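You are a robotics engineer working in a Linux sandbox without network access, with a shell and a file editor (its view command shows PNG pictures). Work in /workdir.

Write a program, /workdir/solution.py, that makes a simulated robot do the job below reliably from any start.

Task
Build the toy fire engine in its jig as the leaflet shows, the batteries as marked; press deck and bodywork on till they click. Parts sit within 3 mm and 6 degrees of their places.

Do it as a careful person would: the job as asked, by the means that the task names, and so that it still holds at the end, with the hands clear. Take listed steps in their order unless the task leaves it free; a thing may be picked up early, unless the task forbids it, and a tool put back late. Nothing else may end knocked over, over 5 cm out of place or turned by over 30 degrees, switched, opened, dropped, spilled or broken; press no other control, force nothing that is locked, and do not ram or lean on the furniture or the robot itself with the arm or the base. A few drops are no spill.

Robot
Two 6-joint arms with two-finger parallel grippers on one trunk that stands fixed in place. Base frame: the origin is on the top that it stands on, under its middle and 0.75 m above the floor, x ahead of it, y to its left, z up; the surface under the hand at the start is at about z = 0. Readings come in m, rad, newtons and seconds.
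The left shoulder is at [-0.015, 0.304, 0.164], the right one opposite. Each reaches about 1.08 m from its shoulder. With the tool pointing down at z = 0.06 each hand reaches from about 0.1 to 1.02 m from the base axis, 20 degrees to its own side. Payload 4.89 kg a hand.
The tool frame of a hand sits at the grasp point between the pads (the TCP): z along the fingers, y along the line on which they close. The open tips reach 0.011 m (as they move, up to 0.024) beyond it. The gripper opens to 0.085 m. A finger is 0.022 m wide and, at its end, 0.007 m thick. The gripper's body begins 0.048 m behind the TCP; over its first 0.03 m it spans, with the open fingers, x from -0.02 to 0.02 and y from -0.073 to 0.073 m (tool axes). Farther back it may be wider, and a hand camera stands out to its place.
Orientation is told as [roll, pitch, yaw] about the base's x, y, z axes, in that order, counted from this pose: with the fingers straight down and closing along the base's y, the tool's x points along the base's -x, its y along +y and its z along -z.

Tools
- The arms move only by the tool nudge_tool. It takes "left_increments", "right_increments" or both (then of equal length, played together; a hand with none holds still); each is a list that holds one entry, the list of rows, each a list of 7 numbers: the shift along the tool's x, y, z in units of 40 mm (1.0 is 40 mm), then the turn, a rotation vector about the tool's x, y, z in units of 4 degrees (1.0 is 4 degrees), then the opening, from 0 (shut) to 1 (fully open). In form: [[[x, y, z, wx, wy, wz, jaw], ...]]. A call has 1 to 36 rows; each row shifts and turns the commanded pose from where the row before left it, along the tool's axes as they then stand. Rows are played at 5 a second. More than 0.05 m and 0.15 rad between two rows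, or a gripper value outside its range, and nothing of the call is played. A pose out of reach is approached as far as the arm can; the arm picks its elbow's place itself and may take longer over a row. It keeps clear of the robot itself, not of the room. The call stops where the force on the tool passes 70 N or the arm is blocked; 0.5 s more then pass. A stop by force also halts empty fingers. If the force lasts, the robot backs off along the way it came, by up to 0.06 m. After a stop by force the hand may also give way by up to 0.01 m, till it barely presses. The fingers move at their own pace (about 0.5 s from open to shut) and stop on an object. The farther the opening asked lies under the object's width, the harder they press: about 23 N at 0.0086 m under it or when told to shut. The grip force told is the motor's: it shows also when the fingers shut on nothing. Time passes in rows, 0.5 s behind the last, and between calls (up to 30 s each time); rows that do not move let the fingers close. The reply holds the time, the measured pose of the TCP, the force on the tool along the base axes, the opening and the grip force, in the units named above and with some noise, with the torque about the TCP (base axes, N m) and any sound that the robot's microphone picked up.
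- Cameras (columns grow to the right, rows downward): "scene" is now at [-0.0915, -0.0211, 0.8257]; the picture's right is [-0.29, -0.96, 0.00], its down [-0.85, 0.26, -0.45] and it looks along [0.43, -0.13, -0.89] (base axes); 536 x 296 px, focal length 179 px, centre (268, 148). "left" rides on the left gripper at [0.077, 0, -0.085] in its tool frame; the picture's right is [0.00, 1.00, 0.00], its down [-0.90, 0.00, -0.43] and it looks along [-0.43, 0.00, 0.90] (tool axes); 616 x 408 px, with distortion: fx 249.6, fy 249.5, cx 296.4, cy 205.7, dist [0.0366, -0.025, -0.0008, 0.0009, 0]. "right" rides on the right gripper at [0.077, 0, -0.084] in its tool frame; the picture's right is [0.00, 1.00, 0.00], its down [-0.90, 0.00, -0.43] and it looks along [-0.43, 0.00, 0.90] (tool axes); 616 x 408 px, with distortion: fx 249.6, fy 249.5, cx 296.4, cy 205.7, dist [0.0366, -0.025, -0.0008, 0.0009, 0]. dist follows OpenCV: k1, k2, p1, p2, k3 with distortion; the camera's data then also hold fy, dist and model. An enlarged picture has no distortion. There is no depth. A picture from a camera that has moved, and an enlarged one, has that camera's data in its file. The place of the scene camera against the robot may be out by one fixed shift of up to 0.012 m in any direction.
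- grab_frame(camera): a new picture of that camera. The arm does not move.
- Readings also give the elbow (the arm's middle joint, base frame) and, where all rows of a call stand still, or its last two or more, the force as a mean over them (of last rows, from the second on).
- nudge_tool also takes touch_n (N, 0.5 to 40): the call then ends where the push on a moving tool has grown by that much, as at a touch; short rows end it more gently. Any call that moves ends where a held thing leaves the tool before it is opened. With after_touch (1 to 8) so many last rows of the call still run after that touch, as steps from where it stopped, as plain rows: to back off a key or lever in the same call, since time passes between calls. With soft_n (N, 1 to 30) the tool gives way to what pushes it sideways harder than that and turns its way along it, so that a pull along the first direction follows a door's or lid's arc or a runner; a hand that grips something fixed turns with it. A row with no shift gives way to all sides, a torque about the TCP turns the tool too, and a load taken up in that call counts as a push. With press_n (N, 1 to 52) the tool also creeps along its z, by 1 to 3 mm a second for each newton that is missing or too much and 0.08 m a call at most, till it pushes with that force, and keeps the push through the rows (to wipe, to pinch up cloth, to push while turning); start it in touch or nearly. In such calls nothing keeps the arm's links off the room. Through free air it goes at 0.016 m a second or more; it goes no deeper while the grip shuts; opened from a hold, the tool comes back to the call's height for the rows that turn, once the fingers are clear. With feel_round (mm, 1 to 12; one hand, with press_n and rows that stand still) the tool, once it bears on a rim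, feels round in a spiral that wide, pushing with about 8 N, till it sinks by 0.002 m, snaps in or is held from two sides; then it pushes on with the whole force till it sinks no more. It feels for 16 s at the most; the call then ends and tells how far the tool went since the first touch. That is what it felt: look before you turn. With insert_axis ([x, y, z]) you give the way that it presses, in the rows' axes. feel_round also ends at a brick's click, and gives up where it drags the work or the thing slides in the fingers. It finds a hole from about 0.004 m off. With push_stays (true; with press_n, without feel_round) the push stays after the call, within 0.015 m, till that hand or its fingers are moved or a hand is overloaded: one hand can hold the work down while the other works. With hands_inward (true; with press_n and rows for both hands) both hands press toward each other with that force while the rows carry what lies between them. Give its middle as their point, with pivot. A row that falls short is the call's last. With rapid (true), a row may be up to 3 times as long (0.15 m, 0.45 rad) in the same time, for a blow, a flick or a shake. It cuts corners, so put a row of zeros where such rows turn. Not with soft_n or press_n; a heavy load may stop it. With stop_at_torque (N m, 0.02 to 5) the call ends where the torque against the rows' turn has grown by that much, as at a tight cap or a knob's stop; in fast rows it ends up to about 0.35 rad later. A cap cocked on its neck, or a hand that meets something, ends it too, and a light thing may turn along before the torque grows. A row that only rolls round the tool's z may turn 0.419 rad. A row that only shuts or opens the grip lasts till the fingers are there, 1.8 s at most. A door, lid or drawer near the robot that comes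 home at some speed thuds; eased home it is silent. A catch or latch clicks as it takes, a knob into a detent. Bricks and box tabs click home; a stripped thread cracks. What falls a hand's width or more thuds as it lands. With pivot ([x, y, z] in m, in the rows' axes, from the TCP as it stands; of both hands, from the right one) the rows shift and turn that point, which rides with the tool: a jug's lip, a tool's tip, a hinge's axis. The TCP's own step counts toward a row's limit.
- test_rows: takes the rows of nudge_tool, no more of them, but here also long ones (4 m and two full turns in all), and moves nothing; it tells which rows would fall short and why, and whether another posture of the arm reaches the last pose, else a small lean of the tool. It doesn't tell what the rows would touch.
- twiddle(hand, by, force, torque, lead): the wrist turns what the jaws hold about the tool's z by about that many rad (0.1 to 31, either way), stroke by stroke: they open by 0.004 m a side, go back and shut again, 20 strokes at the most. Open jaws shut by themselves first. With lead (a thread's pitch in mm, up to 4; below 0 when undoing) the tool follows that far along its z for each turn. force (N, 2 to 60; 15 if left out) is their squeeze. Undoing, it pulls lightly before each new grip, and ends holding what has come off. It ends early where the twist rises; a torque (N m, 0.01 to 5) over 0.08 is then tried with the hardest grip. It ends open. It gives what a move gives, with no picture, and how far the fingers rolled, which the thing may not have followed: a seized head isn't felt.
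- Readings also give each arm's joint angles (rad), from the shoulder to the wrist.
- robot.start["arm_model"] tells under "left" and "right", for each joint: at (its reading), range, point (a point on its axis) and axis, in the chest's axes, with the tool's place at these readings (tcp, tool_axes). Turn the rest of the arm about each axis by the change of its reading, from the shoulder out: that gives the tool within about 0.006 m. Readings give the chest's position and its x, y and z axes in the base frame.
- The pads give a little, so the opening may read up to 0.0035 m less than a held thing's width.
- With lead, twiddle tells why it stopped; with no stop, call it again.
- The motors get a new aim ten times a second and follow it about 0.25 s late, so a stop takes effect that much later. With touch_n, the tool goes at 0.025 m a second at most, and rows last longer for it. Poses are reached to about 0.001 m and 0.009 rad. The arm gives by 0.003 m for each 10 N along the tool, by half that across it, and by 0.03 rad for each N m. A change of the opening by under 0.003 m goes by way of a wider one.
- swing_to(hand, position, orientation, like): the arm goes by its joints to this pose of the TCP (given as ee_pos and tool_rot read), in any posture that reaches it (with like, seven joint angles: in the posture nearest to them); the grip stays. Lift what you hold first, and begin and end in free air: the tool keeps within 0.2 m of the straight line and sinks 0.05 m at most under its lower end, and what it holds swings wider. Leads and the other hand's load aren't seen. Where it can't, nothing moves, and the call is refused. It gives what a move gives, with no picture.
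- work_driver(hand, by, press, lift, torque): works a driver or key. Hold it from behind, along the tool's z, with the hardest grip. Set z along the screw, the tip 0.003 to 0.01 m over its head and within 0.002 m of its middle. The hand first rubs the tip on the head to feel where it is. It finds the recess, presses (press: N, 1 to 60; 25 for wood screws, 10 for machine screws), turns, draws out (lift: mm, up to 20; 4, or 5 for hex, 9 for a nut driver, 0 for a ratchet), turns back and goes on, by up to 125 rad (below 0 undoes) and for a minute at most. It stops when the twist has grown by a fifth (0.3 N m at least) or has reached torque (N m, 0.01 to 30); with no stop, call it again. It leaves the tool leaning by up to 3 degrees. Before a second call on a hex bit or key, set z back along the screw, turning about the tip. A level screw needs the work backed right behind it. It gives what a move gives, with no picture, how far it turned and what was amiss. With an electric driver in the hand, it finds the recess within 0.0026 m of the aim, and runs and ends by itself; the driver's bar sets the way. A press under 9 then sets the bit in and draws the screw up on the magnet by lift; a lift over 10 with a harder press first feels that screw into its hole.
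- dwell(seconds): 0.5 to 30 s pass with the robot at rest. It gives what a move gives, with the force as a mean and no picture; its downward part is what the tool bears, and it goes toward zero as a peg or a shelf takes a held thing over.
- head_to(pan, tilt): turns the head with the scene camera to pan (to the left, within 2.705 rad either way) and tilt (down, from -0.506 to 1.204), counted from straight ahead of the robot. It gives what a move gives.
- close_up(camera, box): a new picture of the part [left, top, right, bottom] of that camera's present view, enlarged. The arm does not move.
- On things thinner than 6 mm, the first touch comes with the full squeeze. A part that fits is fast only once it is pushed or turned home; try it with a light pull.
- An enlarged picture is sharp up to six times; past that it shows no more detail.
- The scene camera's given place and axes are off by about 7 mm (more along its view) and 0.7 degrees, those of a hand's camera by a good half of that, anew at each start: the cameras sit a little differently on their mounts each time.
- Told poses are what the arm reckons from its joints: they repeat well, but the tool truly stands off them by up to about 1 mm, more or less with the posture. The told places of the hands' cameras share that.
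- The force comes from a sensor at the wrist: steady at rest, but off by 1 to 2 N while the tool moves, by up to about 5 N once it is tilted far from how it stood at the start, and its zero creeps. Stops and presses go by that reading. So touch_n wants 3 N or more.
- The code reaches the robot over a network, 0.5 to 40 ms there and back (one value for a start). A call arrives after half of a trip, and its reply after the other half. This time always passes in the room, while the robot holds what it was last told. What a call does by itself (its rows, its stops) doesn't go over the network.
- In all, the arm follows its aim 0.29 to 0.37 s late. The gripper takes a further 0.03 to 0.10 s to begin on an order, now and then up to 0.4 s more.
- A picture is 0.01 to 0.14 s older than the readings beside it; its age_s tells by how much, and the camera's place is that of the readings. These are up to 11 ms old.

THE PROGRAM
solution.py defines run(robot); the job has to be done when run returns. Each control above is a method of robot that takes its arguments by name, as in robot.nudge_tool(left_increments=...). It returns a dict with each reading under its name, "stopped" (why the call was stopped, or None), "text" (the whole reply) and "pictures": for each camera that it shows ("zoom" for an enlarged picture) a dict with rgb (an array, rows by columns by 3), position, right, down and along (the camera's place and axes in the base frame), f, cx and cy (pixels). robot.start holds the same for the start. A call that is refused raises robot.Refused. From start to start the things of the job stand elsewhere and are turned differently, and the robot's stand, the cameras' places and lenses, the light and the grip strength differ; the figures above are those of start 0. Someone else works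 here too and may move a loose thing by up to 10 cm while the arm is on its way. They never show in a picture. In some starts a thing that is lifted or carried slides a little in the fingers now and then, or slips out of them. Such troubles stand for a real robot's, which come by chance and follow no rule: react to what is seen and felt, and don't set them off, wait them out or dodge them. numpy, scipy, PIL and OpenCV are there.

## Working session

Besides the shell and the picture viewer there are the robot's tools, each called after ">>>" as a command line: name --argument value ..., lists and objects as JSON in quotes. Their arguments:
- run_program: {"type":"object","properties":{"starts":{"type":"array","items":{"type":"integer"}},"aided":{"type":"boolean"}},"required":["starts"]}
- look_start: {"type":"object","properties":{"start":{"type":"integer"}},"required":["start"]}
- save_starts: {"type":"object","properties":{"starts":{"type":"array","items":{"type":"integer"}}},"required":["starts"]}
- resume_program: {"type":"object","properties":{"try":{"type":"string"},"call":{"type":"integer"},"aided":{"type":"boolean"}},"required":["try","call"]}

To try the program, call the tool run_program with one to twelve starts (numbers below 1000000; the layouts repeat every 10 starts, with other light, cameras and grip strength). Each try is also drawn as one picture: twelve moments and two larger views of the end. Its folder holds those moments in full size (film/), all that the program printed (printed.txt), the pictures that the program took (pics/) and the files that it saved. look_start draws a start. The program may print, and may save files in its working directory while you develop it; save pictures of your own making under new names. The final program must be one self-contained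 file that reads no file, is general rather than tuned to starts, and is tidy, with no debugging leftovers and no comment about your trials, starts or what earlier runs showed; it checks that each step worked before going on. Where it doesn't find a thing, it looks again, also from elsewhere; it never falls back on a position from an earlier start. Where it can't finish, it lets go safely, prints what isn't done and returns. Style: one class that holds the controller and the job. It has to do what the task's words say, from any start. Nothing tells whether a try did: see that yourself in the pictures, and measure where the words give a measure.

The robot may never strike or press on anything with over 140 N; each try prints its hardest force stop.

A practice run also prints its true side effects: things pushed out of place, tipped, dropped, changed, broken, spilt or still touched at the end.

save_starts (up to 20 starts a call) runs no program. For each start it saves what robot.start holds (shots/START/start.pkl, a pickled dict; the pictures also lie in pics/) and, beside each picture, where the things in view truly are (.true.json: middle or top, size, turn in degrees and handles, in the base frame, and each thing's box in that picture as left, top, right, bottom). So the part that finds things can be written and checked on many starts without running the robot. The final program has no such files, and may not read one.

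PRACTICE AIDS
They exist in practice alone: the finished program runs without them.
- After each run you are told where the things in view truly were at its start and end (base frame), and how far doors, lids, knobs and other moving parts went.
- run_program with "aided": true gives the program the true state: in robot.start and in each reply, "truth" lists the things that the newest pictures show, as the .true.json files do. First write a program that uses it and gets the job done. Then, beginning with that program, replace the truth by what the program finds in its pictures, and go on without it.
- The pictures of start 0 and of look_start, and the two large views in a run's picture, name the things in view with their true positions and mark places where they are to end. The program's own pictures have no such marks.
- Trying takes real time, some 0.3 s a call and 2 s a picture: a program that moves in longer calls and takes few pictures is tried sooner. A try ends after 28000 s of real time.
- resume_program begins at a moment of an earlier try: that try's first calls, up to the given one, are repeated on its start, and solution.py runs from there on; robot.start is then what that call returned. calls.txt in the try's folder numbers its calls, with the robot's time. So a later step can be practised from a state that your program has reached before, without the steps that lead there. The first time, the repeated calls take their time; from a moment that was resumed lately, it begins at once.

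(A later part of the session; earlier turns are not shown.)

```bash
cd /workdir; awk '/^== seat/{f=1} /^== tank/{f=0} f' runs/035_start183/log.txt | cut -c1-150 | grep -v "close_up\|touch_n': 12\|touch_n': 6" | sed -n '1,62p'; echo; awk '/^== seat/{f=1} /^== tank/{f=0} f' runs/035_start188/log.txt | cut -c1-150 | grep  "PICK\|TRUE\|slid\|touch_n': 10\|engine\|SET"; echo;  awk '/^== turnt/{f=1} /^== light/{f=0} f' runs/035_start185/log.txt | cut -c1-150 | grep  "PICK\|TRUE\|slid\|touch_n': [57]\|fit\|SET"
```

```text
== seat (call 293, t 420, wall 720)
  PICK seat left cost 3.2 lean 20 room 6.0 at (86.0,24.4,-0.0 y-6.9) goal (275.6,-68.8,58.3 y-89.8) tilt 0 w 40
295 t429.2 nudge l 35  (91.8,23.6,95.2 y173.4) F [-1.6, -0.2, 0.1] w56.3 g0 
   rec 296 seat (86.0,24.4,-0.0 y-6.9) -> (84.8,25.8,-0.0 y-7.7) q 0.37
   TRUE loose seat [0.2, 0.2, 0.5] yaw -0.3 tilt 0
pick failed seat 296
  PICK seat right cost 4.5 lean 20 room 6.0 at (84.8,25.8,-0.0 y-7.7) goal (275.6,-68.8,58.3 y-89.8) tilt 0 w 40
297 t438.4 nudge l 36  (135.1,679.1,284.0 y45.0) F [0.4, 0.4, 0.0] w56.3 g0 
298 t442.1 nudge l 15  (-249.6,704.4,358.0 y137.4) F [0.1, 0.2, -0.2] w56.3 g0 
300 t450.0 nudge r 36  (301.7,-196.4,149.7 y112.7) F [-0.8, 0.0, 0.3] w47.3 g0 
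301 t453.4 nudge r 14  (93.4,23.6,97.2 y172.0) F [-0.9, 0.5, 0.9] w47.3 g0 
   rec 302 seat (84.8,25.8,-0.0 y-7.7) -> (84.7,26.7,-0.1 y-7.7) q 0.40
   TRUE loose seat [0.4, -0.7, 0.6] yaw -0.3 tilt 0
304 t454.6 nudge r 2  (91.3,25.4,66.9 y172.0) F [-0.4, 0.2, 0.4] w47.3 g0 
305 t457.0 nudge r 3 {'touch_n': 4} (91.2,25.5,26.3 y172.0) F [-0.4, -0.2, 0.4] w47.3 g0 
306 t458.3 nudge r 1  (91.2,25.6,26.3 y172.5) F [-0.7, 0.2, 0.6] w43.1 g0 
307 t459.3 nudge r 1  (91.2,25.6,26.3 y172.5) F [-0.7, 0.1, 0.4] w40.0 g30 
309 t464.3 nudge r 21  (276.3,-75.4,103.5 y90.1) F [-0.6, -0.2, 0.3] w40.0 g30 
   fit 310 seat d [-2.3, 0.0, 0.0] [0.0, -0.3, -0.0] q 0.30
   fit 310 seat d [-0.4, 0.1, -1.3] [0.0, -0.0, -0.0] q 0.35
   fit 310 engine d [0.4, -0.0, 0.5] [0.0, 0.0, -0.1] q 0.59
slid seat 310 [2.2, -0.0, -0.0] [0.0, 0.3, 0.0]
   TRUE held seat [-1.1, 0.3, -1.6] yaw -0.1 tilt 1
312 t467.8 nudge r 2 {'touch_n': 5} (275.7,-72.8,92.6 y90.1) F [-0.9, -1.0, 0.9] w40.0 g30 stopped in row 2 (right hand): TOUCH
313 t468.9 nudge r 6 {'touch_n': 5} (275.7,-72.8,92.6 y90.1) F [-0.5, -0.8, 1.3] w40.0 g30 stopped in row 3 (right hand): TOUCH
314 t470.1 nudge r 8 {'touch_n': 10} (275.9,-73.2,92.0 y90.1) F [-0.8, -1.4, -0.1] w40.0 g30 stopped in row 4 (right hand): TOUCH
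316 t472.1 nudge r 3  (275.8,-74.9,104.0 y90.7) F [-0.7, -0.1, 0.2] w40.0 g29 
   fit 317 seat d [0.2, 0.0, 0.0] [0.0, -0.3, -0.0] q 0.29
   fit 317 seat d [0.3, -0.1, -0.6] [0.1, 0.0, -0.0] q 0.32
   fit 317 engine d [-1.2, -0.2, 0.4] [0.0, 0.0, -0.1] q 0.59
   TRUE held seat [1.7, -0.2, -2.1] yaw 0.3 tilt 1
319 t475.5 nudge r 2 {'touch_n': 5} (275.8,-70.3,94.5 y90.2) F [-0.2, 0.0, 1.3] w40.0 g30 stopped in row 2 (right hand): TOUCH
320 t476.5 nudge r 7 {'touch_n': 5} (275.8,-70.4,94.5 y90.2) F [-1.1, 0.1, 1.3] w40.0 g29 stopped in row 2 (right hand): TOUCH
321 t477.8 nudge r 9 {'touch_n': 10} (275.9,-70.4,94.5 y90.2) F [-1.4, -0.3, 1.4] w40.0 g30 stopped in row 4 (right hand): TOUCH
323 t479.8 nudge r 3  (275.6,-75.0,103.9 y90.2) F [-0.6, -0.4, 0.6] w40.0 g30 
   fit 324 seat d [-0.3, -0.1, 0.0] [0.0, -0.3, -0.0] q 0.29
   fit 324 seat d [0.4, -0.0, -0.8] [0.0, 0.0, 0.0] q 0.35
   fit 324 engine d [-0.3, 0.1, 0.5] [0.0, 0.0, -0.1] q 0.58
   TRUE held seat [1.8, 0.5, -2.0] yaw -0.2 tilt 1
326 t482.8 nudge r 2 {'touch_n': 5} (275.4,-73.0,92.3 y90.2) F [-0.8, -2.3, 3.7] w40.0 g30 
327 t484.2 nudge r 6 {'touch_n': 5} (275.5,-73.3,87.7 y90.2) F [-0.6, -1.5, 1.5] w40.0 g29 stopped in row 4 (right hand): TOUCH
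328 t485.4 nudge r 5 {'touch_n': 10} (275.6,-73.3,87.7 y90.2) F [-0.3, -1.1, 1.6] w40.0 g30 stopped in row 3 (right hand): TOUCH
330 t487.5 nudge r 3  (275.2,-74.1,103.4 y90.2) F [-0.7, 0.0, 0.3] w40.0 g30 
   fit 331 seat d [-0.1, -0.2, 0.0] [0.0, -0.4, -0.0] q 0.29
   fit 331 seat d [0.3, -0.1, -0.7] [-0.0, 0.0, 0.0] q 0.34
   fit 331 engine d [-0.5, -0.6, 0.5] [0.0, 0.0, -0.2] q 0.53
   TRUE held seat [1.8, 0.1, -2.5] yaw -0.2 tilt 2
333 t491.0 nudge r 2 {'touch_n': 5} (275.0,-69.6,94.7 y89.7) F [-0.5, -0.1, 1.5] w40.0 g30 stopped in row 2 (right hand): TOUCH
334 t492.0 nudge r 7 {'touch_n': 5} (275.0,-69.7,94.7 y89.7) F [-1.2, -0.1, 1.1] w40.0 g30 stopped in row 2 (right hand): TOUCH
335 t493.3 nudge r 9 {'touch_n': 10} (275.2,-69.7,94.7 y89.7) F [-0.7, -0.2, 1.9] w40.0 g30 stopped in row 4 (right hand): TOUCH
337 t495.3 nudge r 3  (275.4,-75.1,103.3 y90.2) F [-0.6, -0.1, -0.2] w40.0 g30 
   fit 338 seat d [-0.0, 0.0, 0.0] [0.0, -0.4, -0.0] q 0.30
   fit 338 seat d [0.2, -0.0, -0.7] [0.0, 0.0, -0.0] q 0.32
   fit 338 engine d [-0.4, -0.0, 0.5] [0.0, 0.0, -0.2] q 0.58
   TRUE held seat [1.9, 0.4, -2.4] yaw -0.2 tilt 1
340 t498.7 nudge r 2 {'touch_n': 5} (276.2,-71.9,94.0 y90.2) F [-1.7, -0.6, 1.5] w40.0 g30 stopped in row 2 (right hand): TOUCH
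341 t499.8 nudge r 7 {'touch_n': 5} (275.6,-72.1,93.3 y90.2) F [-1.1, -0.9, 1.2] w40.0 g30 stopped in row 3 (right hand): TOUCH
342 t501.1 nudge r 8 {'touch_n': 10} (276.0,-72.2,93.2 y90.2) F [-1.1, -1.2, 1.1] w40.0 g30 stopped in row 4 (right hand): TOUCH
344 t503.1 nudge r 3  (275.8,-74.8,103.9 y89.7) F [-0.9, -0.4, 0.1] w40.0 g30 
   fit 345 seat d [0.2, 0.0, 0.0] [-0.0, -0.7, 0.0] q 0.32
   fit 345 seat d [0.2, 0.0, -0.4] [-0.0, 0.0, 0.0] q 0.33
   fit 345 engine d [-0.1, 0.2, 0.6] [0.0, 0.0, 0.0] q 0.58

  PICK seat left cost 4.4 lean 10 room 6.0 at (195.4,-242.8,-0.1 y89.9) goal (274.9,-368.0,58.3 y-90.3) tilt 0 w 22
   TRUE loose seat [-0.5, 2.0, 0.5] yaw 0.2 tilt 0
   fit 338 engine d [-0.3, -0.1, 0.1] [-0.0, -0.0, -0.1] q 0.40
slid seat 338 [0.3, 0.0, -2.7] [-0.0, 0.0, 0.1]
   TRUE held seat [-3.4, 0.6, -0.0] yaw 0.1 tilt 0
342 t595.0 nudge l 6 {'touch_n': 10} (278.4,-368.4,92.7 y179.4) F [-0.6, 0.2, 1.3] w22.0 g38 stopped in row 5 (left hand): TOUCH
   fit 345 engine d [0.0, 0.1, 0.1] [-0.0, -0.0, 0.1] q 0.41
   TRUE held seat [-2.9, -0.6, 3.0] yaw 0.1 tilt 0
349 t602.8 nudge l 7 {'touch_n': 10} (279.9,-368.2,93.3 y179.8) F [0.4, 0.0, 1.8] w22.0 g38 stopped in row 5 (left hand): TOUCH
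   fit 352 engine d [-0.1, 0.2, 0.1] [-0.0, -0.0, 0.0] q 0.41
   TRUE held seat [-2.8, -0.3, 3.0] yaw 0.6 tilt 0
356 t610.7 nudge l 7 {'touch_n': 10} (279.2,-369.3,93.3 y179.7) F [0.8, -0.8, 1.8] w22.0 g38 stopped in row 5 (left hand): TOUCH
   fit 359 engine d [0.0, -0.2, 0.2] [-0.0, -0.0, 0.1] q 0.41
   TRUE held seat [-3.8, 0.0, 2.8] yaw 0.2 tilt 0
363 t618.5 nudge l 7 {'touch_n': 10} (279.7,-367.1,93.3 y179.7) F [-0.1, -1.1, 1.5] w22.0 g37 stopped in row 5 (left hand): TOUCH
   fit 366 engine d [-0.0, 0.0, 0.1] [-0.0, -0.0, 0.1] q 0.41
   TRUE held seat [-3.6, -0.5, 2.0] yaw 0.7 tilt 0
370 t626.4 nudge l 7 {'touch_n': 10} (280.5,-368.3,93.4 y179.7) F [0.2, -0.7, 1.4] w22.0 g38 stopped in row 5 (left hand): TOUCH
   fit 373 engine d [0.3, 0.2, 0.0] [-0.0, 0.0, 0.1] q 0.41
   TRUE held seat [-3.6, -0.5, 2.2] yaw 0.2 tilt 0
377 t634.9 nudge l 6 {'touch_n': 10} (277.4,-368.6,86.4 y179.7) F [-1.6, 0.1, 2.2] w22.0 g38 stopped in row 6 (left hand): TOUCH
  SET seat True [-2.3, -0.8, -1.6] calls 40
   fit 384 engine d [0.9, 0.9, -0.2] [-0.0, 0.0, -0.0] q 0.44
   fit 388 engine d [0.5, 0.4, -0.1] [-0.0, 0.0, 0.1] q 0.38
   TRUE seated seat [1.1, 0.7, 1.2] yaw 0.3 tilt 0

  PICK turntable left cost 1.3 lean 10 room 6.0 at (510.9,-176.1,-0.0 y-179.3) goal (275.0,176.4,96.0 y-89.8) tilt 0 w 38
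   TRUE loose turntable [0.5, -0.1, -0.2] yaw -0.3 tilt 0
   fit 358 turntable d [-1.3, 0.0, -0.0] [-0.0, 0.6, 0.0] q 0.47
   fit 358 turntable d [-0.2, 0.0, -1.0] [-0.0, -0.0, -0.2] q 0.49
   fit 358 engine d [-0.1, 0.1, 0.0] [0.0, -0.0, -0.2] q 0.61
   TRUE held turntable [-0.1, -0.2, -0.3] yaw 0.1 tilt 0
360 t531.7 nudge l 3 {'touch_n': 5} (275.6,172.5,128.2 y90.0) F [0.1, 0.7, -0.3] w38.0 g37 
362 t534.7 nudge l 21 {'touch_n': 5} (275.2,172.9,127.2 y90.0) F [-1.0, 1.7, 0.3] w38.0 g37 stopped in row 6 (left hand): TOUCH
363 t536.7 nudge l 22 {'touch_n': 7} (275.1,173.0,126.3 y90.0) F [0.2, 1.3, -0.8] w38.0 g37 stopped in row 7 (left hand): TOUCH
   fit 366 turntable d [-1.4, 0.1, -0.0] [-0.0, 0.5, -0.0] q 0.45
   fit 366 turntable d [-0.1, 0.1, -1.3] [0.0, 0.0, -0.0] q 0.49
   fit 366 engine d [0.1, 0.1, 0.0] [0.0, 0.0, -0.1] q 0.62
   TRUE held turntable [-0.3, -0.6, 0.1] yaw 0.1 tilt 0
368 t542.5 nudge l 3 {'touch_n': 5} (275.4,171.8,128.2 y90.5) F [0.1, 0.9, 0.3] w38.0 g37 
370 t545.6 nudge l 21 {'touch_n': 5} (275.4,172.4,127.5 y90.5) F [-0.5, 1.9, 0.4] w38.0 g37 stopped in row 5 (left hand): TOUCH
371 t547.6 nudge l 23 {'touch_n': 7} (275.3,172.6,127.2 y90.0) F [-1.0, 1.8, 0.1] w38.0 g36 stopped in row 7 (left hand): TOUCH
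   fit 374 turntable d [-1.1, 0.0, -0.0] [-0.0, 0.5, 0.0] q 0.49
   fit 374 turntable d [-0.1, 0.0, -0.9] [0.0, 0.0, -0.4] q 0.50
   fit 374 engine d [-0.1, 0.5, 0.1] [0.0, 0.0, -0.1] q 0.62
   TRUE held turntable [-0.9, 0.1, -0.1] yaw 0.0 tilt 0
376 t553.3 nudge l 3 {'touch_n': 5} (275.3,170.6,129.3 y90.2) F [0.1, 0.3, 0.1] w38.0 g37 stopped in row 3 (left hand): TOUCH
378 t556.4 nudge l 24 {'touch_n': 5} (275.5,170.6,129.3 y90.2) F [-0.3, 0.4, 0.5] w38.0 g37 stopped in row 5 (left hand): TOUCH
379 t558.4 nudge l 26 {'touch_n': 7} (275.6,170.5,129.3 y90.2) F [-0.1, 0.3, 0.3] w38.0 g37 stopped in row 7 (left hand): TOUCH
   fit 382 turntable d [-1.2, 0.1, -0.0] [-0.0, 0.5, 0.0] q 0.46
   fit 382 turntable d [-0.2, 0.1, -1.0] [0.0, 0.0, 0.0] q 0.49
   fit 382 engine d [0.1, 0.2, 0.1] [0.0, 0.0, -0.0] q 0.62
   TRUE held turntable [-0.8, -0.4, -0.3] yaw -0.1 tilt 0
384 t563.7 nudge l 2 {'touch_n': 5} (275.6,173.3,127.6 y90.2) F [-0.2, 0.1, -0.5] w38.0 g37 
  SET turntable True [0.1, 0.5, 0.5] calls 28
   fit 390 engine d [-0.4, 0.2, 0.5] [-0.0, 0.0, -0.0] q 0.61
   fit 393 engine d [0.1, -0.1, 0.2] [-0.0, 0.0, 0.1] q 0.50
   fit 390 393 turntable d [0.3, -0.1, 0.5] [-0.5, -0.0, -0.2] q 0.60
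   TRUE seated turntable [0.2, 0.1, -0.1] yaw -0.0 tilt 0
```

```bash
cd /workdir; awk '/^== rear/{f=1} /^== left b/{f=0} f' runs/035_start181/log.txt | cut -c1-140 | grep  "PICK\|TRUE\|rec \|found\|touch_n': 4\|thud\|put back\|nudge . 1  " | sed 's/F \[[^]]*\]//; s/nudge //' | head -96; echo;  awk '/^== front/{f=1} /^== left b/{f=0} f' runs/035_start189/log.txt | cut -c1-140 | grep  "PICK\|TRUE\|rec \|found\|touch_n': 4\|thud\|put back\|nudge . 1  " | sed 's/F \[[^]]*\]//; s/nudge //' | head -20
```

```text
  PICK axle right cost 0.2 lean 1 room 6.0 at (63.2,-118.5,-0.1 y117.4) goal (274.3,-166.2,12.2 y-90.0) tilt 0 w 14
   rec 110 axle (63.2,-118.5,-0.1 y117.4) -> (64.7,-119.4,0.0 y116.8) q 0.61
   rec 110 lightbar (120.0,-30.0,0.0 y-150.0) -> (120.4,-30.4,0.0 y-149.9) q 0.37
   TRUE loose axle [0.2, -0.5, 0.3] yaw 0.2 tilt 0
113 t217.2 r 2 {'touch_n': 4} (32.7,-135.7,57.2 y116.6)  w30.3 g0 
114 t218.2 r 1  (32.6,-135.7,57.2 y116.6)  w17.7 g0 
115 t219.2 r 1  (32.6,-135.7,57.2 y116.6)  w14.1 g33 
found axle 127 (24.1,-139.5,0.0 y115.0) up [0.0, -0.0, 1.0] err [-0.0, 0.0, 0.0] yaw 115.0 tilt 6
  PICK axle right cost 0.2 lean 0 room 6.0 at (24.1,-139.5,0.0 y115.0) goal (274.3,-166.2,12.2 y-90.0) tilt 0 w 14
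   rec 140 axle (24.1,-139.5,0.0 y115.0) -> (24.1,-139.2,-0.1 y114.8) q 0.61
   TRUE loose axle [0.2, -0.0, 0.4] yaw 0.2 tilt 6
143 t263.2 r 2 {'touch_n': 4} (-9.1,-154.4,57.0 y114.7)  w30.0 g0 
144 t264.1 r 1  (-8.8,-154.6,57.0 y114.7)  w17.1 g0 
145 t265.1 r 1  (-8.8,-154.6,57.0 y114.7)  w14.1 g35 
   TRUE held axle [-16.2, -0.4, 0.2] yaw 0.7 tilt 48
put back axle 148
150 t274.7 r 11 {'touch_n': 4} (-8.1,-153.1,56.9 y114.5)  w14.1 g35 stopped in row 10 (right hand): TOUCH
151 t276.0 r 1  (-8.1,-153.1,56.9 y114.5)  w18.9 g0 
  PICK axle right cost 0.3 lean 0 room 6.0 at (406.0,213.7,-0.1 y131.4) goal (274.3,-166.2,12.2 y-90.0) tilt 0 w 14
   rec 155 axle (406.0,213.7,-0.1 y131.4) -> (405.4,214.5,-0.0 y131.8) q 0.62
   TRUE loose axle [-1.4, -0.8, 0.3] yaw 0.2 tilt 0
158 t286.3 r 2 {'touch_n': 4} (432.0,239.0,56.6 y132.0)  w29.7 g0 
159 t287.3 r 1  (432.0,239.0,56.6 y132.0)  w16.8 g0 
160 t288.3 r 1  (432.0,239.0,56.5 y132.0)  w14.1 g39 
found axle 173 (434.7,240.4,0.0 y131.9) up [0.0, -0.0, 1.0] err [-1.0, -1.0, 0.0] yaw 132.0 tilt 2
  PICK axle left cost 0.1 lean 0 room 6.0 at (434.7,240.4,0.0 y131.9) goal (274.3,-166.2,12.2 y-90.0) tilt 0 w 14
   rec 185 axle (434.7,240.4,0.0 y131.9) -> (434.8,240.1,0.6 y132.1) q 0.63
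   TRUE loose axle [-0.3, 1.3, -0.2] yaw -0.1 tilt 2
188 t336.8 l 2 {'touch_n': 4} (408.1,215.9,57.2 y-47.9)  w30.3 g0 
189 t337.8 l 1  (408.1,215.8,57.2 y-47.9)  w17.1 g0 
190 t338.8 l 1  (408.1,215.8,57.1 y-47.9)  w13.5 g34 
   TRUE held axle [-13.2, -0.4, -0.4] yaw 0.1 tilt 37
put back axle 193
195 t349.6 l 11 {'touch_n': 4} (408.1,216.4,60.2 y-48.1)  w13.5 g34 stopped in row 8 (left hand): TOUCH
196 t350.9 l 1  (408.1,216.4,60.2 y-48.1)  w18.9 g0 
  PICK axle left cost 0.4 lean 1 room 6.0 at (163.7,-219.8,0.1 y1.3) goal (274.3,-166.2,12.2 y-90.0) tilt 0 w 14
   rec 200 axle (163.7,-219.8,0.1 y1.3) -> (164.8,-220.3,0.3 y2.6) q 0.60
   TRUE loose axle [-0.8, -0.7, 0.0] yaw 0.4 tilt 0
203 t359.3 l 2 {'touch_n': 4} (167.1,-256.0,57.1 y2.9)  w29.7 g0 
204 t360.3 l 1  (167.1,-256.0,57.1 y2.9)  w16.8 g0 
205 t361.3 l 1  (167.1,-255.9,57.1 y2.9)  w13.5 g39 
   TRUE held axle [-4.3, -0.2, -1.2] yaw -0.2 tilt 11
put back axle 208
210 t373.1 l 10 {'touch_n': 4} (167.3,-256.1,57.2 y2.5)  w13.5 g39 stopped in row 9 (left hand): TOUCH
211 t374.1 l 1  (167.3,-256.1,57.2 y2.5)  w18.3 g0 
  PICK axle left cost 0.4 lean 0 room 6.0 at (164.8,-220.3,0.3 y2.6) goal (274.3,-166.2,12.2 y-90.0) tilt 0 w 14
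   rec 215 axle (164.8,-220.3,0.3 y2.6) -> (160.4,-219.8,0.1 y2.4) q 0.60
   TRUE loose axle [-0.4, -0.2, -0.8] yaw 0.6 tilt 11
218 t384.7 l 2 {'touch_n': 4} (162.9,-255.9,56.8 y-177.4)  w29.7 g0 
219 t385.7 l 1  (162.9,-255.9,56.8 y-177.4)  w16.5 g0 
220 t386.7 l 1  (163.0,-255.9,56.8 y-177.4)  w13.5 g40 
   TRUE held axle [-0.5, -0.2, -0.2] yaw 0.2 tilt 11
227 t397.7 l 1  (311.3,-165.1,69.6 y-90.2)  w18.3 g0 
   TRUE seated axle [0.1, 0.0, 0.1] yaw 0.1 tilt 15
  PICK axle left cost 0.5 lean 0 room 6.0 at (434.8,240.1,0.6 y-47.9) goal (274.3,-238.2,12.2 y-90.0) tilt 0 w 14
   rec 238 axle (434.8,240.1,0.6 y-47.9) -> (434.0,242.4,0.4 y-47.8) q 0.62
   TRUE loose axle [0.3, -0.3, -0.1] yaw -0.2 tilt 12
241 t414.7 l 2 {'touch_n': 4} (460.0,266.0,57.3 y132.1)  w29.7 g0 
242 t415.7 l 1  (460.0,265.9,57.3 y132.1)  w16.8 g0 
243 t416.6 l 1  (460.0,265.9,57.3 y132.1)  w13.5 g39 
   TRUE held axle [-1.2, 0.3, -1.3] yaw -0.4 tilt 11
250 t427.4 l 1  (311.3,-237.4,70.2 y89.9)  w18.9 g0 
   TRUE seated axle [-0.1, 0.1, 0.1] yaw 0.0 tilt 15
  PICK axle left cost 2.9 lean 30 room 6.0 at (24.1,-139.2,-0.1 y-65.2) goal (274.3,-380.2,12.2 y-90.0) tilt 0 w 14
   rec 260 axle (24.1,-139.2,-0.1 y-65.2) -> (27.8,-142.5,-0.3 y-66.5) q 0.11
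   TRUE loose axle [25.7, 1.3, 0.4] yaw 0.2 tilt 75
found axle 269 (36.1,-161.0,0.0 y114.9) up [0.0, 0.0, 1.0] err [-0.0, -1.0, 0.0] yaw 115.0 tilt 75
  PICK axle left cost 1.2 lean 15 room 6.0 at (36.1,-161.0,0.0 y114.9) goal (274.3,-380.2,12.2 y-90.0) tilt 0 w 14
   rec 278 axle (36.1,-161.0,0.0 y114.9) -> (36.0,-161.0,0.3 y114.7) q 0.63
   TRUE loose axle [-0.9, 0.4, -0.0] yaw 0.3 tilt 75
281 t468.8 l 2 {'touch_n': 4} (72.3,-155.0,55.6 y-65.3)  w29.7 g0 
282 t469.8 l 1  (72.2,-154.9,55.5 y-65.3)  w16.8 g0 
283 t470.8 l 1  (72.2,-154.9,55.5 y-65.3)  w13.5 g39 
   TRUE held axle [11.9, -0.3, 0.9] yaw -0.1 tilt 93
put back axle 286
288 t482.5 l 10 {'touch_n': 4} (72.8,-154.1,57.3 y-65.4)  w13.5 g40 stopped in row 9 (left hand): TOUCH
289 t483.5 l 1  (72.8,-154.1,57.3 y-65.4)  w18.3 g0 
  PICK axle left cost 1.4 lean 30 room 6.0 at (33.7,-155.9,1.0 y-65.3) goal (274.3,-380.2,12.2 y-90.0) tilt 0 w 14
   rec 293 axle (33.7,-155.9,1.0 y-65.3) -> (33.3,-153.7,1.1 y-65.4) q 0.67
   TRUE loose axle [-0.1, -0.7, -0.0] yaw 0.4 tilt 75
296 t489.9 l 2 {'touch_n': 4} (75.8,-159.8,52.6 y-65.4)  w29.7 g0 
297 t490.9 l 1  (75.8,-159.8,52.6 y-65.4)  w16.5 g0 
298 t492.1 l 1  (75.8,-159.8,52.6 y-65.4)  w13.5 g40 
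   TRUE held axle [15.6, -0.0, 8.3] yaw 58.8 tilt 90
put back axle 301
303 t504.8 l 10 {'touch_n': 4} (75.3,-159.6,52.6 y-65.5)  w13.5 g40 stopped in row 9 (left hand): TOUCH
304 t505.8 l 1  (75.3,-159.6,52.5 y-65.5)  w18.3 g0 
  PICK axle right cost 4.2 lean 0 room 6.0 at (31.1,-148.9,3.2 y-65.4) goal (274.3,-380.2,12.2 y-90.0) tilt 0 w 14
   rec 311 axle (31.1,-148.9,3.2 y-65.4) -> (32.1,-151.3,3.3 y-68.0) q 0.09
   TRUE loose axle [22.0, -0.3, 12.7] yaw 0.4 tilt 144
found axle 319 (46.2,-181.7,0.0 y114.5) up [0.0, -0.0, 1.0] err [-0.0, -0.0, 0.0] yaw -65.0 tilt 144
  PICK axle left cost 1.2 lean 15 room 6.0 at (46.2,-181.7,0.0 y114.5) goal (274.3,-380.2,12.2 y-90.0) tilt 0 w 14
   rec 331 axle (46.2,-181.7,0.0 y114.5) -> (46.3,-181.4,0.5 y114.4) q 0.63
   TRUE loose axle [-0.4, 0.5, -0.2] yaw 0.6 tilt 144
334 t578.4 l 2 {'touch_n': 4} (82.4,-175.2,56.1 y-65.7)  w29.7 g0 
335 t579.4 l 1  (82.4,-175.2,56.1 y-65.7)  w16.8 g0 

  PICK axle right cost 0.7 lean 1 room 6.0 at (230.9,-313.3,-0.3 y140.2) goal (274.7,-680.0,12.2 y-90.2) tilt 0 w 14
   rec 117 axle (230.9,-313.3,-0.3 y140.2) -> (230.3,-313.2,0.4 y139.4) q 0.61
   TRUE loose axle [0.4, 0.0, -0.1] yaw 0.6 tilt 174
120 t201.7 r 2 {'touch_n': 4} (253.3,-286.2,57.7 y-40.5)  w29.6 g0 
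121 t202.8 r 1  (253.2,-286.1,57.6 y-40.5)  w16.4 g0 
122 t203.9 r 1  (253.2,-286.2,57.6 y-40.5)  w13.6 g29 
   TRUE held axle [-13.8, -0.0, -0.8] yaw 0.3 tilt 137
put back axle 125
127 t215.0 r 10 {'touch_n': 4} (253.3,-285.9,57.5 y-40.7)  w13.6 g29 stopped in row 9 (right hand): TOUCH
128 t216.3 r 1  (253.3,-285.9,57.5 y-40.7)  w18.8 g0 
  PICK axle right cost 0.8 lean 15 room 6.0 at (230.3,-313.2,0.4 y-40.6) goal (274.7,-680.0,12.2 y-90.2) tilt 0 w 14
   rec 132 axle (230.3,-313.2,0.4 y-40.6) -> (222.4,-306.7,0.2 y-40.9) q 0.63
   TRUE loose axle [-0.8, 0.3, 0.1] yaw -0.1 tilt 147
135 t223.0 r 2 {'touch_n': 4} (252.7,-285.7,56.0 y-40.7)  w29.6 g0 
136 t224.1 r 1  (252.7,-285.7,56.0 y-40.7)  w16.8 g0 
137 t225.2 r 1  (252.7,-285.7,56.0 y-40.7)  w13.6 g28 
   TRUE held axle [-0.7, -0.3, -1.5] yaw 0.2 tilt 131
144 t235.8 r 1  (310.9,-681.5,70.0 y-90.2)  w18.8 g0 
   TRUE seated axle [0.7, 0.3, 0.1] yaw 0.3 tilt 135
```

```bash
cd /workdir && ls && wc -l src/*.py && diff -rq src src_bak10; cat src/g_do.py
```

```text
dev
final_v1.py
pics
runs
shots
solution.py
src
src_bak1
src_bak10
src_bak2
src_bak3
src_bak4
src_bak5
src_bak6
src_bak7
src_bak8
src_bak9
start0
   154 src/a_geom.py
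   145 src/b_parts.py
   192 src/c_vision.py
   287 src/d_find.py
   346 src/e_arm.py
   463 src/f_job.py
   348 src/g_do.py
  1935 total

    # ------------------------------------------------------------ handling

    def look_at(self, hand, part):
        """Measures a loose part and its near neighbours closely; tells whether it is where it was thought to be."""
        view = self.close_up(hand, moved(part.pose, SHAPES[part.kind].corners))
        place, quality = recognise(view, part.kind, part.pose, self.things(part), all_ways=not part.sure)
        if quality < .3:
            return False
        part.pose, part.sure = place, True
        for near in self.loose:
            if near is not part and share_in_sight(view, SHAPES[near.kind], near.pose) > .6:
                place, quality = recognise(view, near.kind, near.pose, self.things(near), 4 * MM, False)
                near.pose = place if quality > .45 else near.pose
        return True

    def holds(self, plan):
        return abs(self.width(plan.hand) - plan.width) < 4.5 and self.now[plan.hand + '_grasp_force'] > 5

    def let_go(self, plan, height):
        self.set_jaw(plan.hand, plan.width + RELEASE)
        self.move(plan.hand, backed(self.aim[plan.hand], height), still=1)

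    def grasp(self, plan):
        """Comes down on the part from above it and shuts the fingers; tells whether they hold it."""
        hand, take = plan.hand, take_of(plan)
        top = moved(plan.part.pose, SHAPES[plan.part.kind].corners)[:, 2].max()
        tips = moved(take, gripper(round(plan.opening)).corners)[:, 2].min()
        near = backed(take, plan.rise - .01)
        above = line(self.aim[hand], near) + line(near, backed(take, top + .01 - tips))
        if not self.reaches(hand, above + [take]):
            return False
        if self.play(hand, above) or self.move(hand, take, touch_n=4, still=1):
            self.bumps.append((under_tips(plan.opening), self.tool(hand)))
        else:
            self.set_jaw(hand, plan.width + 3)
            self.set_jaw(hand, plan.width - 10)
            if self.holds(plan):
                off, stays_turned = inv(take) @ self.tool(hand), plan.part.kind == 'turntable'
                plan.hold = plan.hold @ pose(off[:3, 3] * (1, 0, 1), turn_of(off) * (0, 1, stays_turned))
                self.bumps = []
                return True
            self.set_jaw(hand, plan.opening)
        self.move(hand, near)
        return False

    def pick(self, plan):
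        """Takes hold of the plan's part; False where that failed or has to be planned anew."""
        hand, part, expected = plan.hand, plan.part, take_of(plan)
        if not (self.calibrate(hand) and self.travel(hand, backed(expected, plan.rise), plan.opening)):
            part.barred.append((hand, expected))
            return False
        seen = self.look_at(hand, part)
        as_planned = seen and norm(turn_of(inv(expected) @ take_of(plan))) < .3 and self.pick_room(plan)
        if as_planned and self.grasp(plan):
            return True
        part.barred.append((hand, take_of(plan) if as_planned else expected))
        if not seen or len(part.barred) % 3 == 0:
            self.find_again(part)
        return False

    def lost(self, plan):
        """Tells whether the part has left the fingers, and then finds it again."""
        if self.holds(plan):
            return False
        plan.part.pose = self.tool(plan.hand) @ inv(plan.hold)
        self.move(plan.hand, raised(self.aim[plan.hand], .04))
        self.find_again(plan.part)
        return True

    def carry(self, plan):
        """Takes the held part to above its goal; tells whether it is still in the hand there."""
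        path = self.carry_path(plan, self.aim[plan.hand])
        if not (path and self.reaches(plan.hand, path + [plan.goal @ plan.hold])):
            plan.part.barred.append((plan.hand, take_of(plan)))
            self.let_go(plan, plan.rise)
            return False
        stopped = self.play(plan.hand, path, still=2)
        if self.lost(plan):
            return False
        if stopped:
            self.put_back(plan)
        return not stopped

    def set_down(self, plan, place):
        """Lowers the held part, which is above this pose, till it stands, and lets it go; False if it fell first."""
        self.move(plan.hand, raised(place @ plan.hold, -6 * MM), touch_n=4, step=.002)
        if self.lost(plan):
            return False
        self.let_go(plan, plan.rise)
        plan.part.pose = place
        return True

    def put_back(self, plan):
        """Returns the held part to where it was taken, to be gripped otherwise."""
        hand, place = plan.hand, plan.part.pose @ plan.alike
        place = shifted(place, off_feet(moved(place, SHAPES[plan.part.kind].outline)))
        plan.part.barred.append((hand, take_of(plan)))
        start, goal = self.aim[hand], raised(place @ plan.hold, sags_of(plan.part.kind)[0])
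        a, b = raised(start, .04), raised(goal, .1)
        self.play(hand, self.carry_path(Record(**dict(vars(plan), goal=place, entry=0)), start)
                  or line(start, a) + swing(hand, a, b, .3) + line(b, goal))
        if not self.lost(plan):
            self.set_down(plan, place)

    def engine_in(self, view, others):
        """The jig's pose as this view shows it, and in what it leaves open as the hand's last views did."""
        lately = self.jig_for.get(view.hand, self.jig)
        jig, quality = fit([view], joined(self.assembly(flat())), lately, (1.5 * MM, 1.5 * MM, .3 * MM, 0, 0, .005),
                           others)
        if quality < .25:
            return lately
        self.jig_for[view.hand] = flat(*(lately + .35 * (jig - lately))[:2, 3], 0, yaw_of(self.jig))
        return jig

    def line_up(self, plan):
        """Measures the held part and the engine in one picture, and allows for it where the part has shifted or
        slid in the fingers; gives the tool's pose at which the part sits, or None where the picture is unclear."""
        body, tool, others = SHAPES[plan.part.kind], self.tool(plan.hand), self.assembly()
        disc = plan.part.kind == 'turntable'       # it may creep round and upward between the pads
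        held, sway, roll = tool @ inv(plan.hold), sway_of(plan.part.kind), .35 * disc
        pads = inv(held) @ flat(*moved(tool, (0, 0, (fingertip(plan.width) - PAD) * MM)), yaw_of(tool))
        view = self.close_up(plan.hand, np.concatenate([moved(place, body.corners) for place in (held, plan.goal)]))
        level, quality = fit([view], body, held, (1.5 * MM, .3 * MM, 0, 0, .01, 0), others, pads)
        starts = [search(view, body, held @ pads @ pose(turn=(0, pitch, 0)) @ inv(pads),
                         (0, 0, 12 * MM, 0, sway / 3, roll), others, pads) for pitch in {-.7 * sway, 0, .7 * sway}]
        spread = (.3 * MM, .3 * MM, 4 * MM, .005, sway / 8, .005 + roll / 8)
        slid, better = ranked([fit([view], body, start, spread, others, pads) for start in starts], [view], body,
                              others)[0]
        sunk = (middle_of(body, held) - middle_of(body, slid))[2]
        if better > max(quality + .03, .3) and misplaced(body, held, slid) > 2 * MM and (sunk > -MM or disc):
            held = raised(slid, min(sunk, 0))
        elif quality > .25:
            held = held if disc else between(held, level, np.clip(norm((level - held)[:3, 3]) / MM - .8, 0, 1))
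        else:
            return None
        plan.hold = inv(held) @ tool
        return self.seat_of(self.step, self.engine_in(view, [(body, held)])) @ plan.hold

    def push(self, hand, step, aim):
        """Pushes the step's part down to this pose of the tool, harder each time, till it clicks or, where it has
        no catch, is there; gives how far above that pose the tool ends. A part with a catch is crept up on, and
        spared hard pushes once it has clicked, since those undo the joint beneath it."""
        before = self.snaps
        self.move(hand, raised(aim, 6 * MM), touch_n=5, step=.002)
        for force in (3, 5, 7, 11, 17, 26) if step.click else (5, 10):
            self.move(hand, raised(aim, -(2 + force / 2) * MM), touch_n=force, step=.0005 if step.click else .002)
            proud = self.tool(hand)[2, 3] - aim[2, 3]
            if self.snaps > before:
                self.clicked.add(step.name)
                break
            if (force >= 7 and (step.name in self.clicked or abs(proud) > 3 * MM)) if step.click else proud < 2 * MM:
                break
        return proud

    def ease_on(self, hand, step, aim):
        """Like push, but ends short of the click: clicking in the grip, the ladder would tug the turntable off."""
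        for force in (3, 6):
            self.move(hand, raised(aim, 2 * MM), touch_n=force, step=.001, still=1)
        return self.tool(hand)[2, 3] - aim[2, 3] - MM

    def set_in(self, plan):
        """Lowers the held part into its place, lined up anew for each attempt; tells whether it went all the way."""
        hand, step, before, above = plan.hand, self.step, self.snaps, self.aim[plan.hand]
        lower = self.ease_on if step.kind == 'ladder' else self.push
        enough = max(2.5 * MM, step.entry / 3 * (not step.click))
        for shift in ((0, 0), (0, 0), (1.3, 0), (-1.3, 0), (0, 1.3), (0, -1.3)):
            put = self.line_up(plan)
            if put is None or not self.holds(plan):
                break
            aim = shifted(put, self.jig[:3, :2] @ shift * MM)
            self.move(hand, raised(aim, step.entry + 3 * MM), still=1, touch_n=6)
            if lower(hand, step, aim) < enough or self.snaps > before or not self.holds(plan):
                return True
            self.move(hand, raised(aim, step.entry + 5 * MM), touch_n=12)
            self.move(hand, above, still=2)
        return False

    def not_fast(self):
        """How many of the joints that should have clicked by now have not, or have come apart again."""
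        return sum(step.click for step in STEPS[:STEPS.index(self.step) + 1]) - self.snaps + self.pops

    def press(self, step, seat, top):
        """Presses with the fingertips on one top of a part; tells whether that is down at its full depth."""
        x, y, z, opening = top
        spots = [(grip.cost + .3 * norm(seat @ grip.hold - self.aim[hand]) + 2 * (hand != self.active), hand,
                  seat @ grip.hold) for grip in grips(opening, z, (x,), (y,), (0, 90), 30) for hand in SIDE]
        for _, hand, spot in sorted(spots, key=lambda entry: entry[0]):
            if (arm_allows(hand, [spot], opening) and limbs_clear(hand, [spot], self.room(hand))
                    and shaft_gap(raised(spot, 3 * MM), opening, .04, self.room(hand)) > MM
                    and self.travel(hand, backed(spot, .05), opening)):
                spot = self.jig_for.get(hand, self.jig) @ inv(self.jig) @ spot
                self.move(hand, backed(spot, 15 * MM), touch_n=5)
                proud = self.push(hand, step, spot)
                self.move(hand, backed(spot, .05), still=1)
                return -3 * MM < proud < 1.5 * MM
        return False

    def check(self, part):
        """Measures from two sides how the step's part sits; gives its pose in the jig, or None where it seems amiss."""
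        body, seat = SHAPES[part.kind], part.pose
        views = self.look_round(moved(seat, body.corners), 2)
        for view in views:
            view.camera = self.jig @ inv(self.engine_in(view, [(body, seat)])) @ view.camera
        spin = 0 if part.kind == 'axle' else .05
        found = [fit(views, body, start, (3 * MM, 3 * MM, 3 * MM, .05, spin, .05), self.assembly(),
                     pose(middle_of(body, flat()))) for start in (seat, *rungs_off(part.kind, seat))]
        place, quality = ranked(found, views, body, self.assembly())[0]
        if quality < .27 or misplaced(body, seat, place) > 3.5 * MM:
            return None
        error = inv(seat) @ place
        return inv(self.jig) @ seat @ flat(*.7 * error[:2, 3], 0, .7 * yaw_of(error))

    def read_marks(self):
        """Reads which end of each battery bay bears the plus; tells whether that was clear."""
        chassis = self.jig @ self.built['chassis'].pose
        bays = moved(chassis, block(BAY_X - 28, BAY_X + 28, -26, 26, 0, 16) * MM)
        for hand, slant, turn in itertools.product(self.hands_for(bays[0]), (0, .25, -.25, .5), (0, 1.5, -1.5)):
            toward = np.arctan2(*(bays.mean(0) - base_of(hand))[1::-1])
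            if not self.take_stand(hand, viewpoint(bays.mean(0), .2, yaw_of(self.aim[hand]) + turn, slant, toward)):
                continue
            view = self.close_up(hand, bays, 15 * MM)
            place, _ = fit([view], SHAPES['chassis'], chassis, (2 * MM, 2 * MM, MM, 0, 0, .01), self.assembly()[:1])

            def upright_bar(x, y):
                """How bright it is where a plus has its second bar."""
                pixels = project(view, moved(place, np.array([[(x, y - 3, FLOOR), (x, y + 3, FLOOR)]]) * MM))
                return sampled(view.tone, pixels)[..., 0].mean()

            lead = {name: upright_bar(BAY_X + MARK_X, y) - upright_bar(BAY_X - MARK_X, y)
                    for name, y in (('left battery', BAY_Y), ('right battery', -BAY_Y))}
            if min(map(abs, lead.values())) > .2:
                self.plus_forward = {name: value > 0 for name, value in lead.items()}
                return True
        return False

    # ------------------------------------------------------------ the job

    def relay(self, part):
        """Moves a part to a spot from which it can be put on; tells whether there was a way to try."""
        step = next(step for step in STEPS if step.kind == part.kind and step.name not in self.built)
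        plan = self.relay_plan(part, step)
        if plan and self.pick(plan) and self.carry(plan):
            part.barred = []
            if self.set_down(plan, plan.goal) and plan.lie[2, 2] < .999:
                self.find_again(part)
        return plan is not None

    def make_room(self, part):
        """Moves well away a loose part that hems this one in; tells whether there was one to try."""
        outline = moved(part.pose, SHAPES[part.kind].outline)
        near = [(gap(outline, [(SHAPES[rest.kind], rest.pose)], .05), rest) for rest in self.loose if rest is not part]
        taken = footprint([(SHAPES[part.kind], part.pose)])
        self.vacant = self.vacant & (cv2.distanceTransform(np.uint8(~taken), cv2.DIST_L2, 3) * CELL > .07)
        return any(self.relay(rest) for apart, rest in sorted(near, key=lambda entry: entry[0]) if apart < .05)

    def prepare(self):
        """Lays out anew, while the jig is empty, the parts that could not go straight to their places."""
        for step in {step.kind: step for step in STEPS[::-1]}.values():
            for _ in range(4):
                later = self.at_turn(step)
                if not any(self.relay(part) for part in self.lying(step.kind) if not later.direct_plan(part)):
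                    break

    def fit_in(self, plan):
        """Takes a part to its place and leaves it there; tells whether it got so far."""
        if not (self.pick(plan) and self.carry(plan)):
            return False
        done = self.set_in(plan)
        if done:
            self.let_go(plan, plan.entry + .035)
        elif not self.lost(plan):
            self.put_back(plan)
        return done

    def finish(self, part):
        """Makes sure that a part left at its place sits there and, where it should, has clicked home."""
        step = self.step
        part.pose = self.seat_of(step)
        place = self.check(part)
        seen = place is not None and (step.name in self.clicked or not step.click)
        heard = step.click and self.not_fast() <= 0
        if not (seen or heard or all(self.press(step, part.pose, top) for top in TOPS[step.kind])):
            self.find_again(part)
            return False
        self.forget(part)
        self.built[step.name] = Record(kind=step.kind, pose=self.seat_of(step, flat()) if place is None else place)
        self.secure()
        return True

    def put_on(self, step):
        """Does one step of the leaflet; tells whether it worked."""
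        self.step, surveys = step, 0
        if step.kind == 'battery' and not self.plus_forward and not self.read_marks():
            return False
        for _ in range(14):
            fallen_in = [part for part in self.lying(step.kind) for alike, _ in ALIKE.get(step.kind, [(flat(), 0)])
                         if misplaced(SHAPES[step.kind], part.pose @ alike, self.seat_of(step)) < 4 * MM]
            if fallen_in and self.finish(fallen_in[0]):
                return True
            parts = self.lying(step.kind)
            plan = min(filter(None, map(self.direct_plan, parts)), key=lambda plan: plan.cost, default=None)
            if plan:
                if self.fit_in(plan) and self.finish(plan.part):
                    return True
            elif not (any(map(self.relay, parts)) or any(map(self.make_room, parts))):
                surveys += 1
                if surveys > 2:
                    break
                self.survey()
        return False

    def secure(self):
        """While a joint is not fast, presses on each part with a catch in turn: only a push on the part itself
        clicks it home."""
        for step in [step for step in STEPS[::-1] if step.click and step.name in self.built] * 2:
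            top = REELS_TOP if step.kind == 'deck' and 'tank' in self.built else TOPS[step.kind][0]
            if self.not_fast() > 0:
                self.press(step, self.jig @ self.built[step.name].pose, top)

    def withdraw(self):
        """Sets down what the hand at work may still hold, and takes it up and away from the engine."""
        hand = self.active
        if hand and self.width(hand) > 3 and self.now[hand + '_grasp_force'] > 5:
            self.move(hand, raised(self.aim[hand], -self.aim[hand][2, 3]), step=.005, touch_n=4)
            self.set_jaw(hand, self.width(hand) + RELEASE)
            self.move(hand, backed(self.aim[hand], .08))
        if hand and not self.travel(hand, aside(hand, .35)):
            self.move(hand, raised(self.aim[hand], .1), touch_n=10)

    def build(self):
        try:
            if self.find_jig():
                self.survey()
                self.prepare()
                all(map(self.put_on, STEPS))
        except self.robot.Refused as refusal:
            print('The robot refused:', refusal)
        self.withdraw()
        left = [step.name for step in STEPS if step.name not in self.built]
        if left:
            print('Not put on:', ', '.join(left))
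        else:
            print('Not all parts have clicked home.' if self.not_fast() > 0 else 'The fire engine is built.')


def run(robot):
    FireEngineBuilder(robot).build()
```

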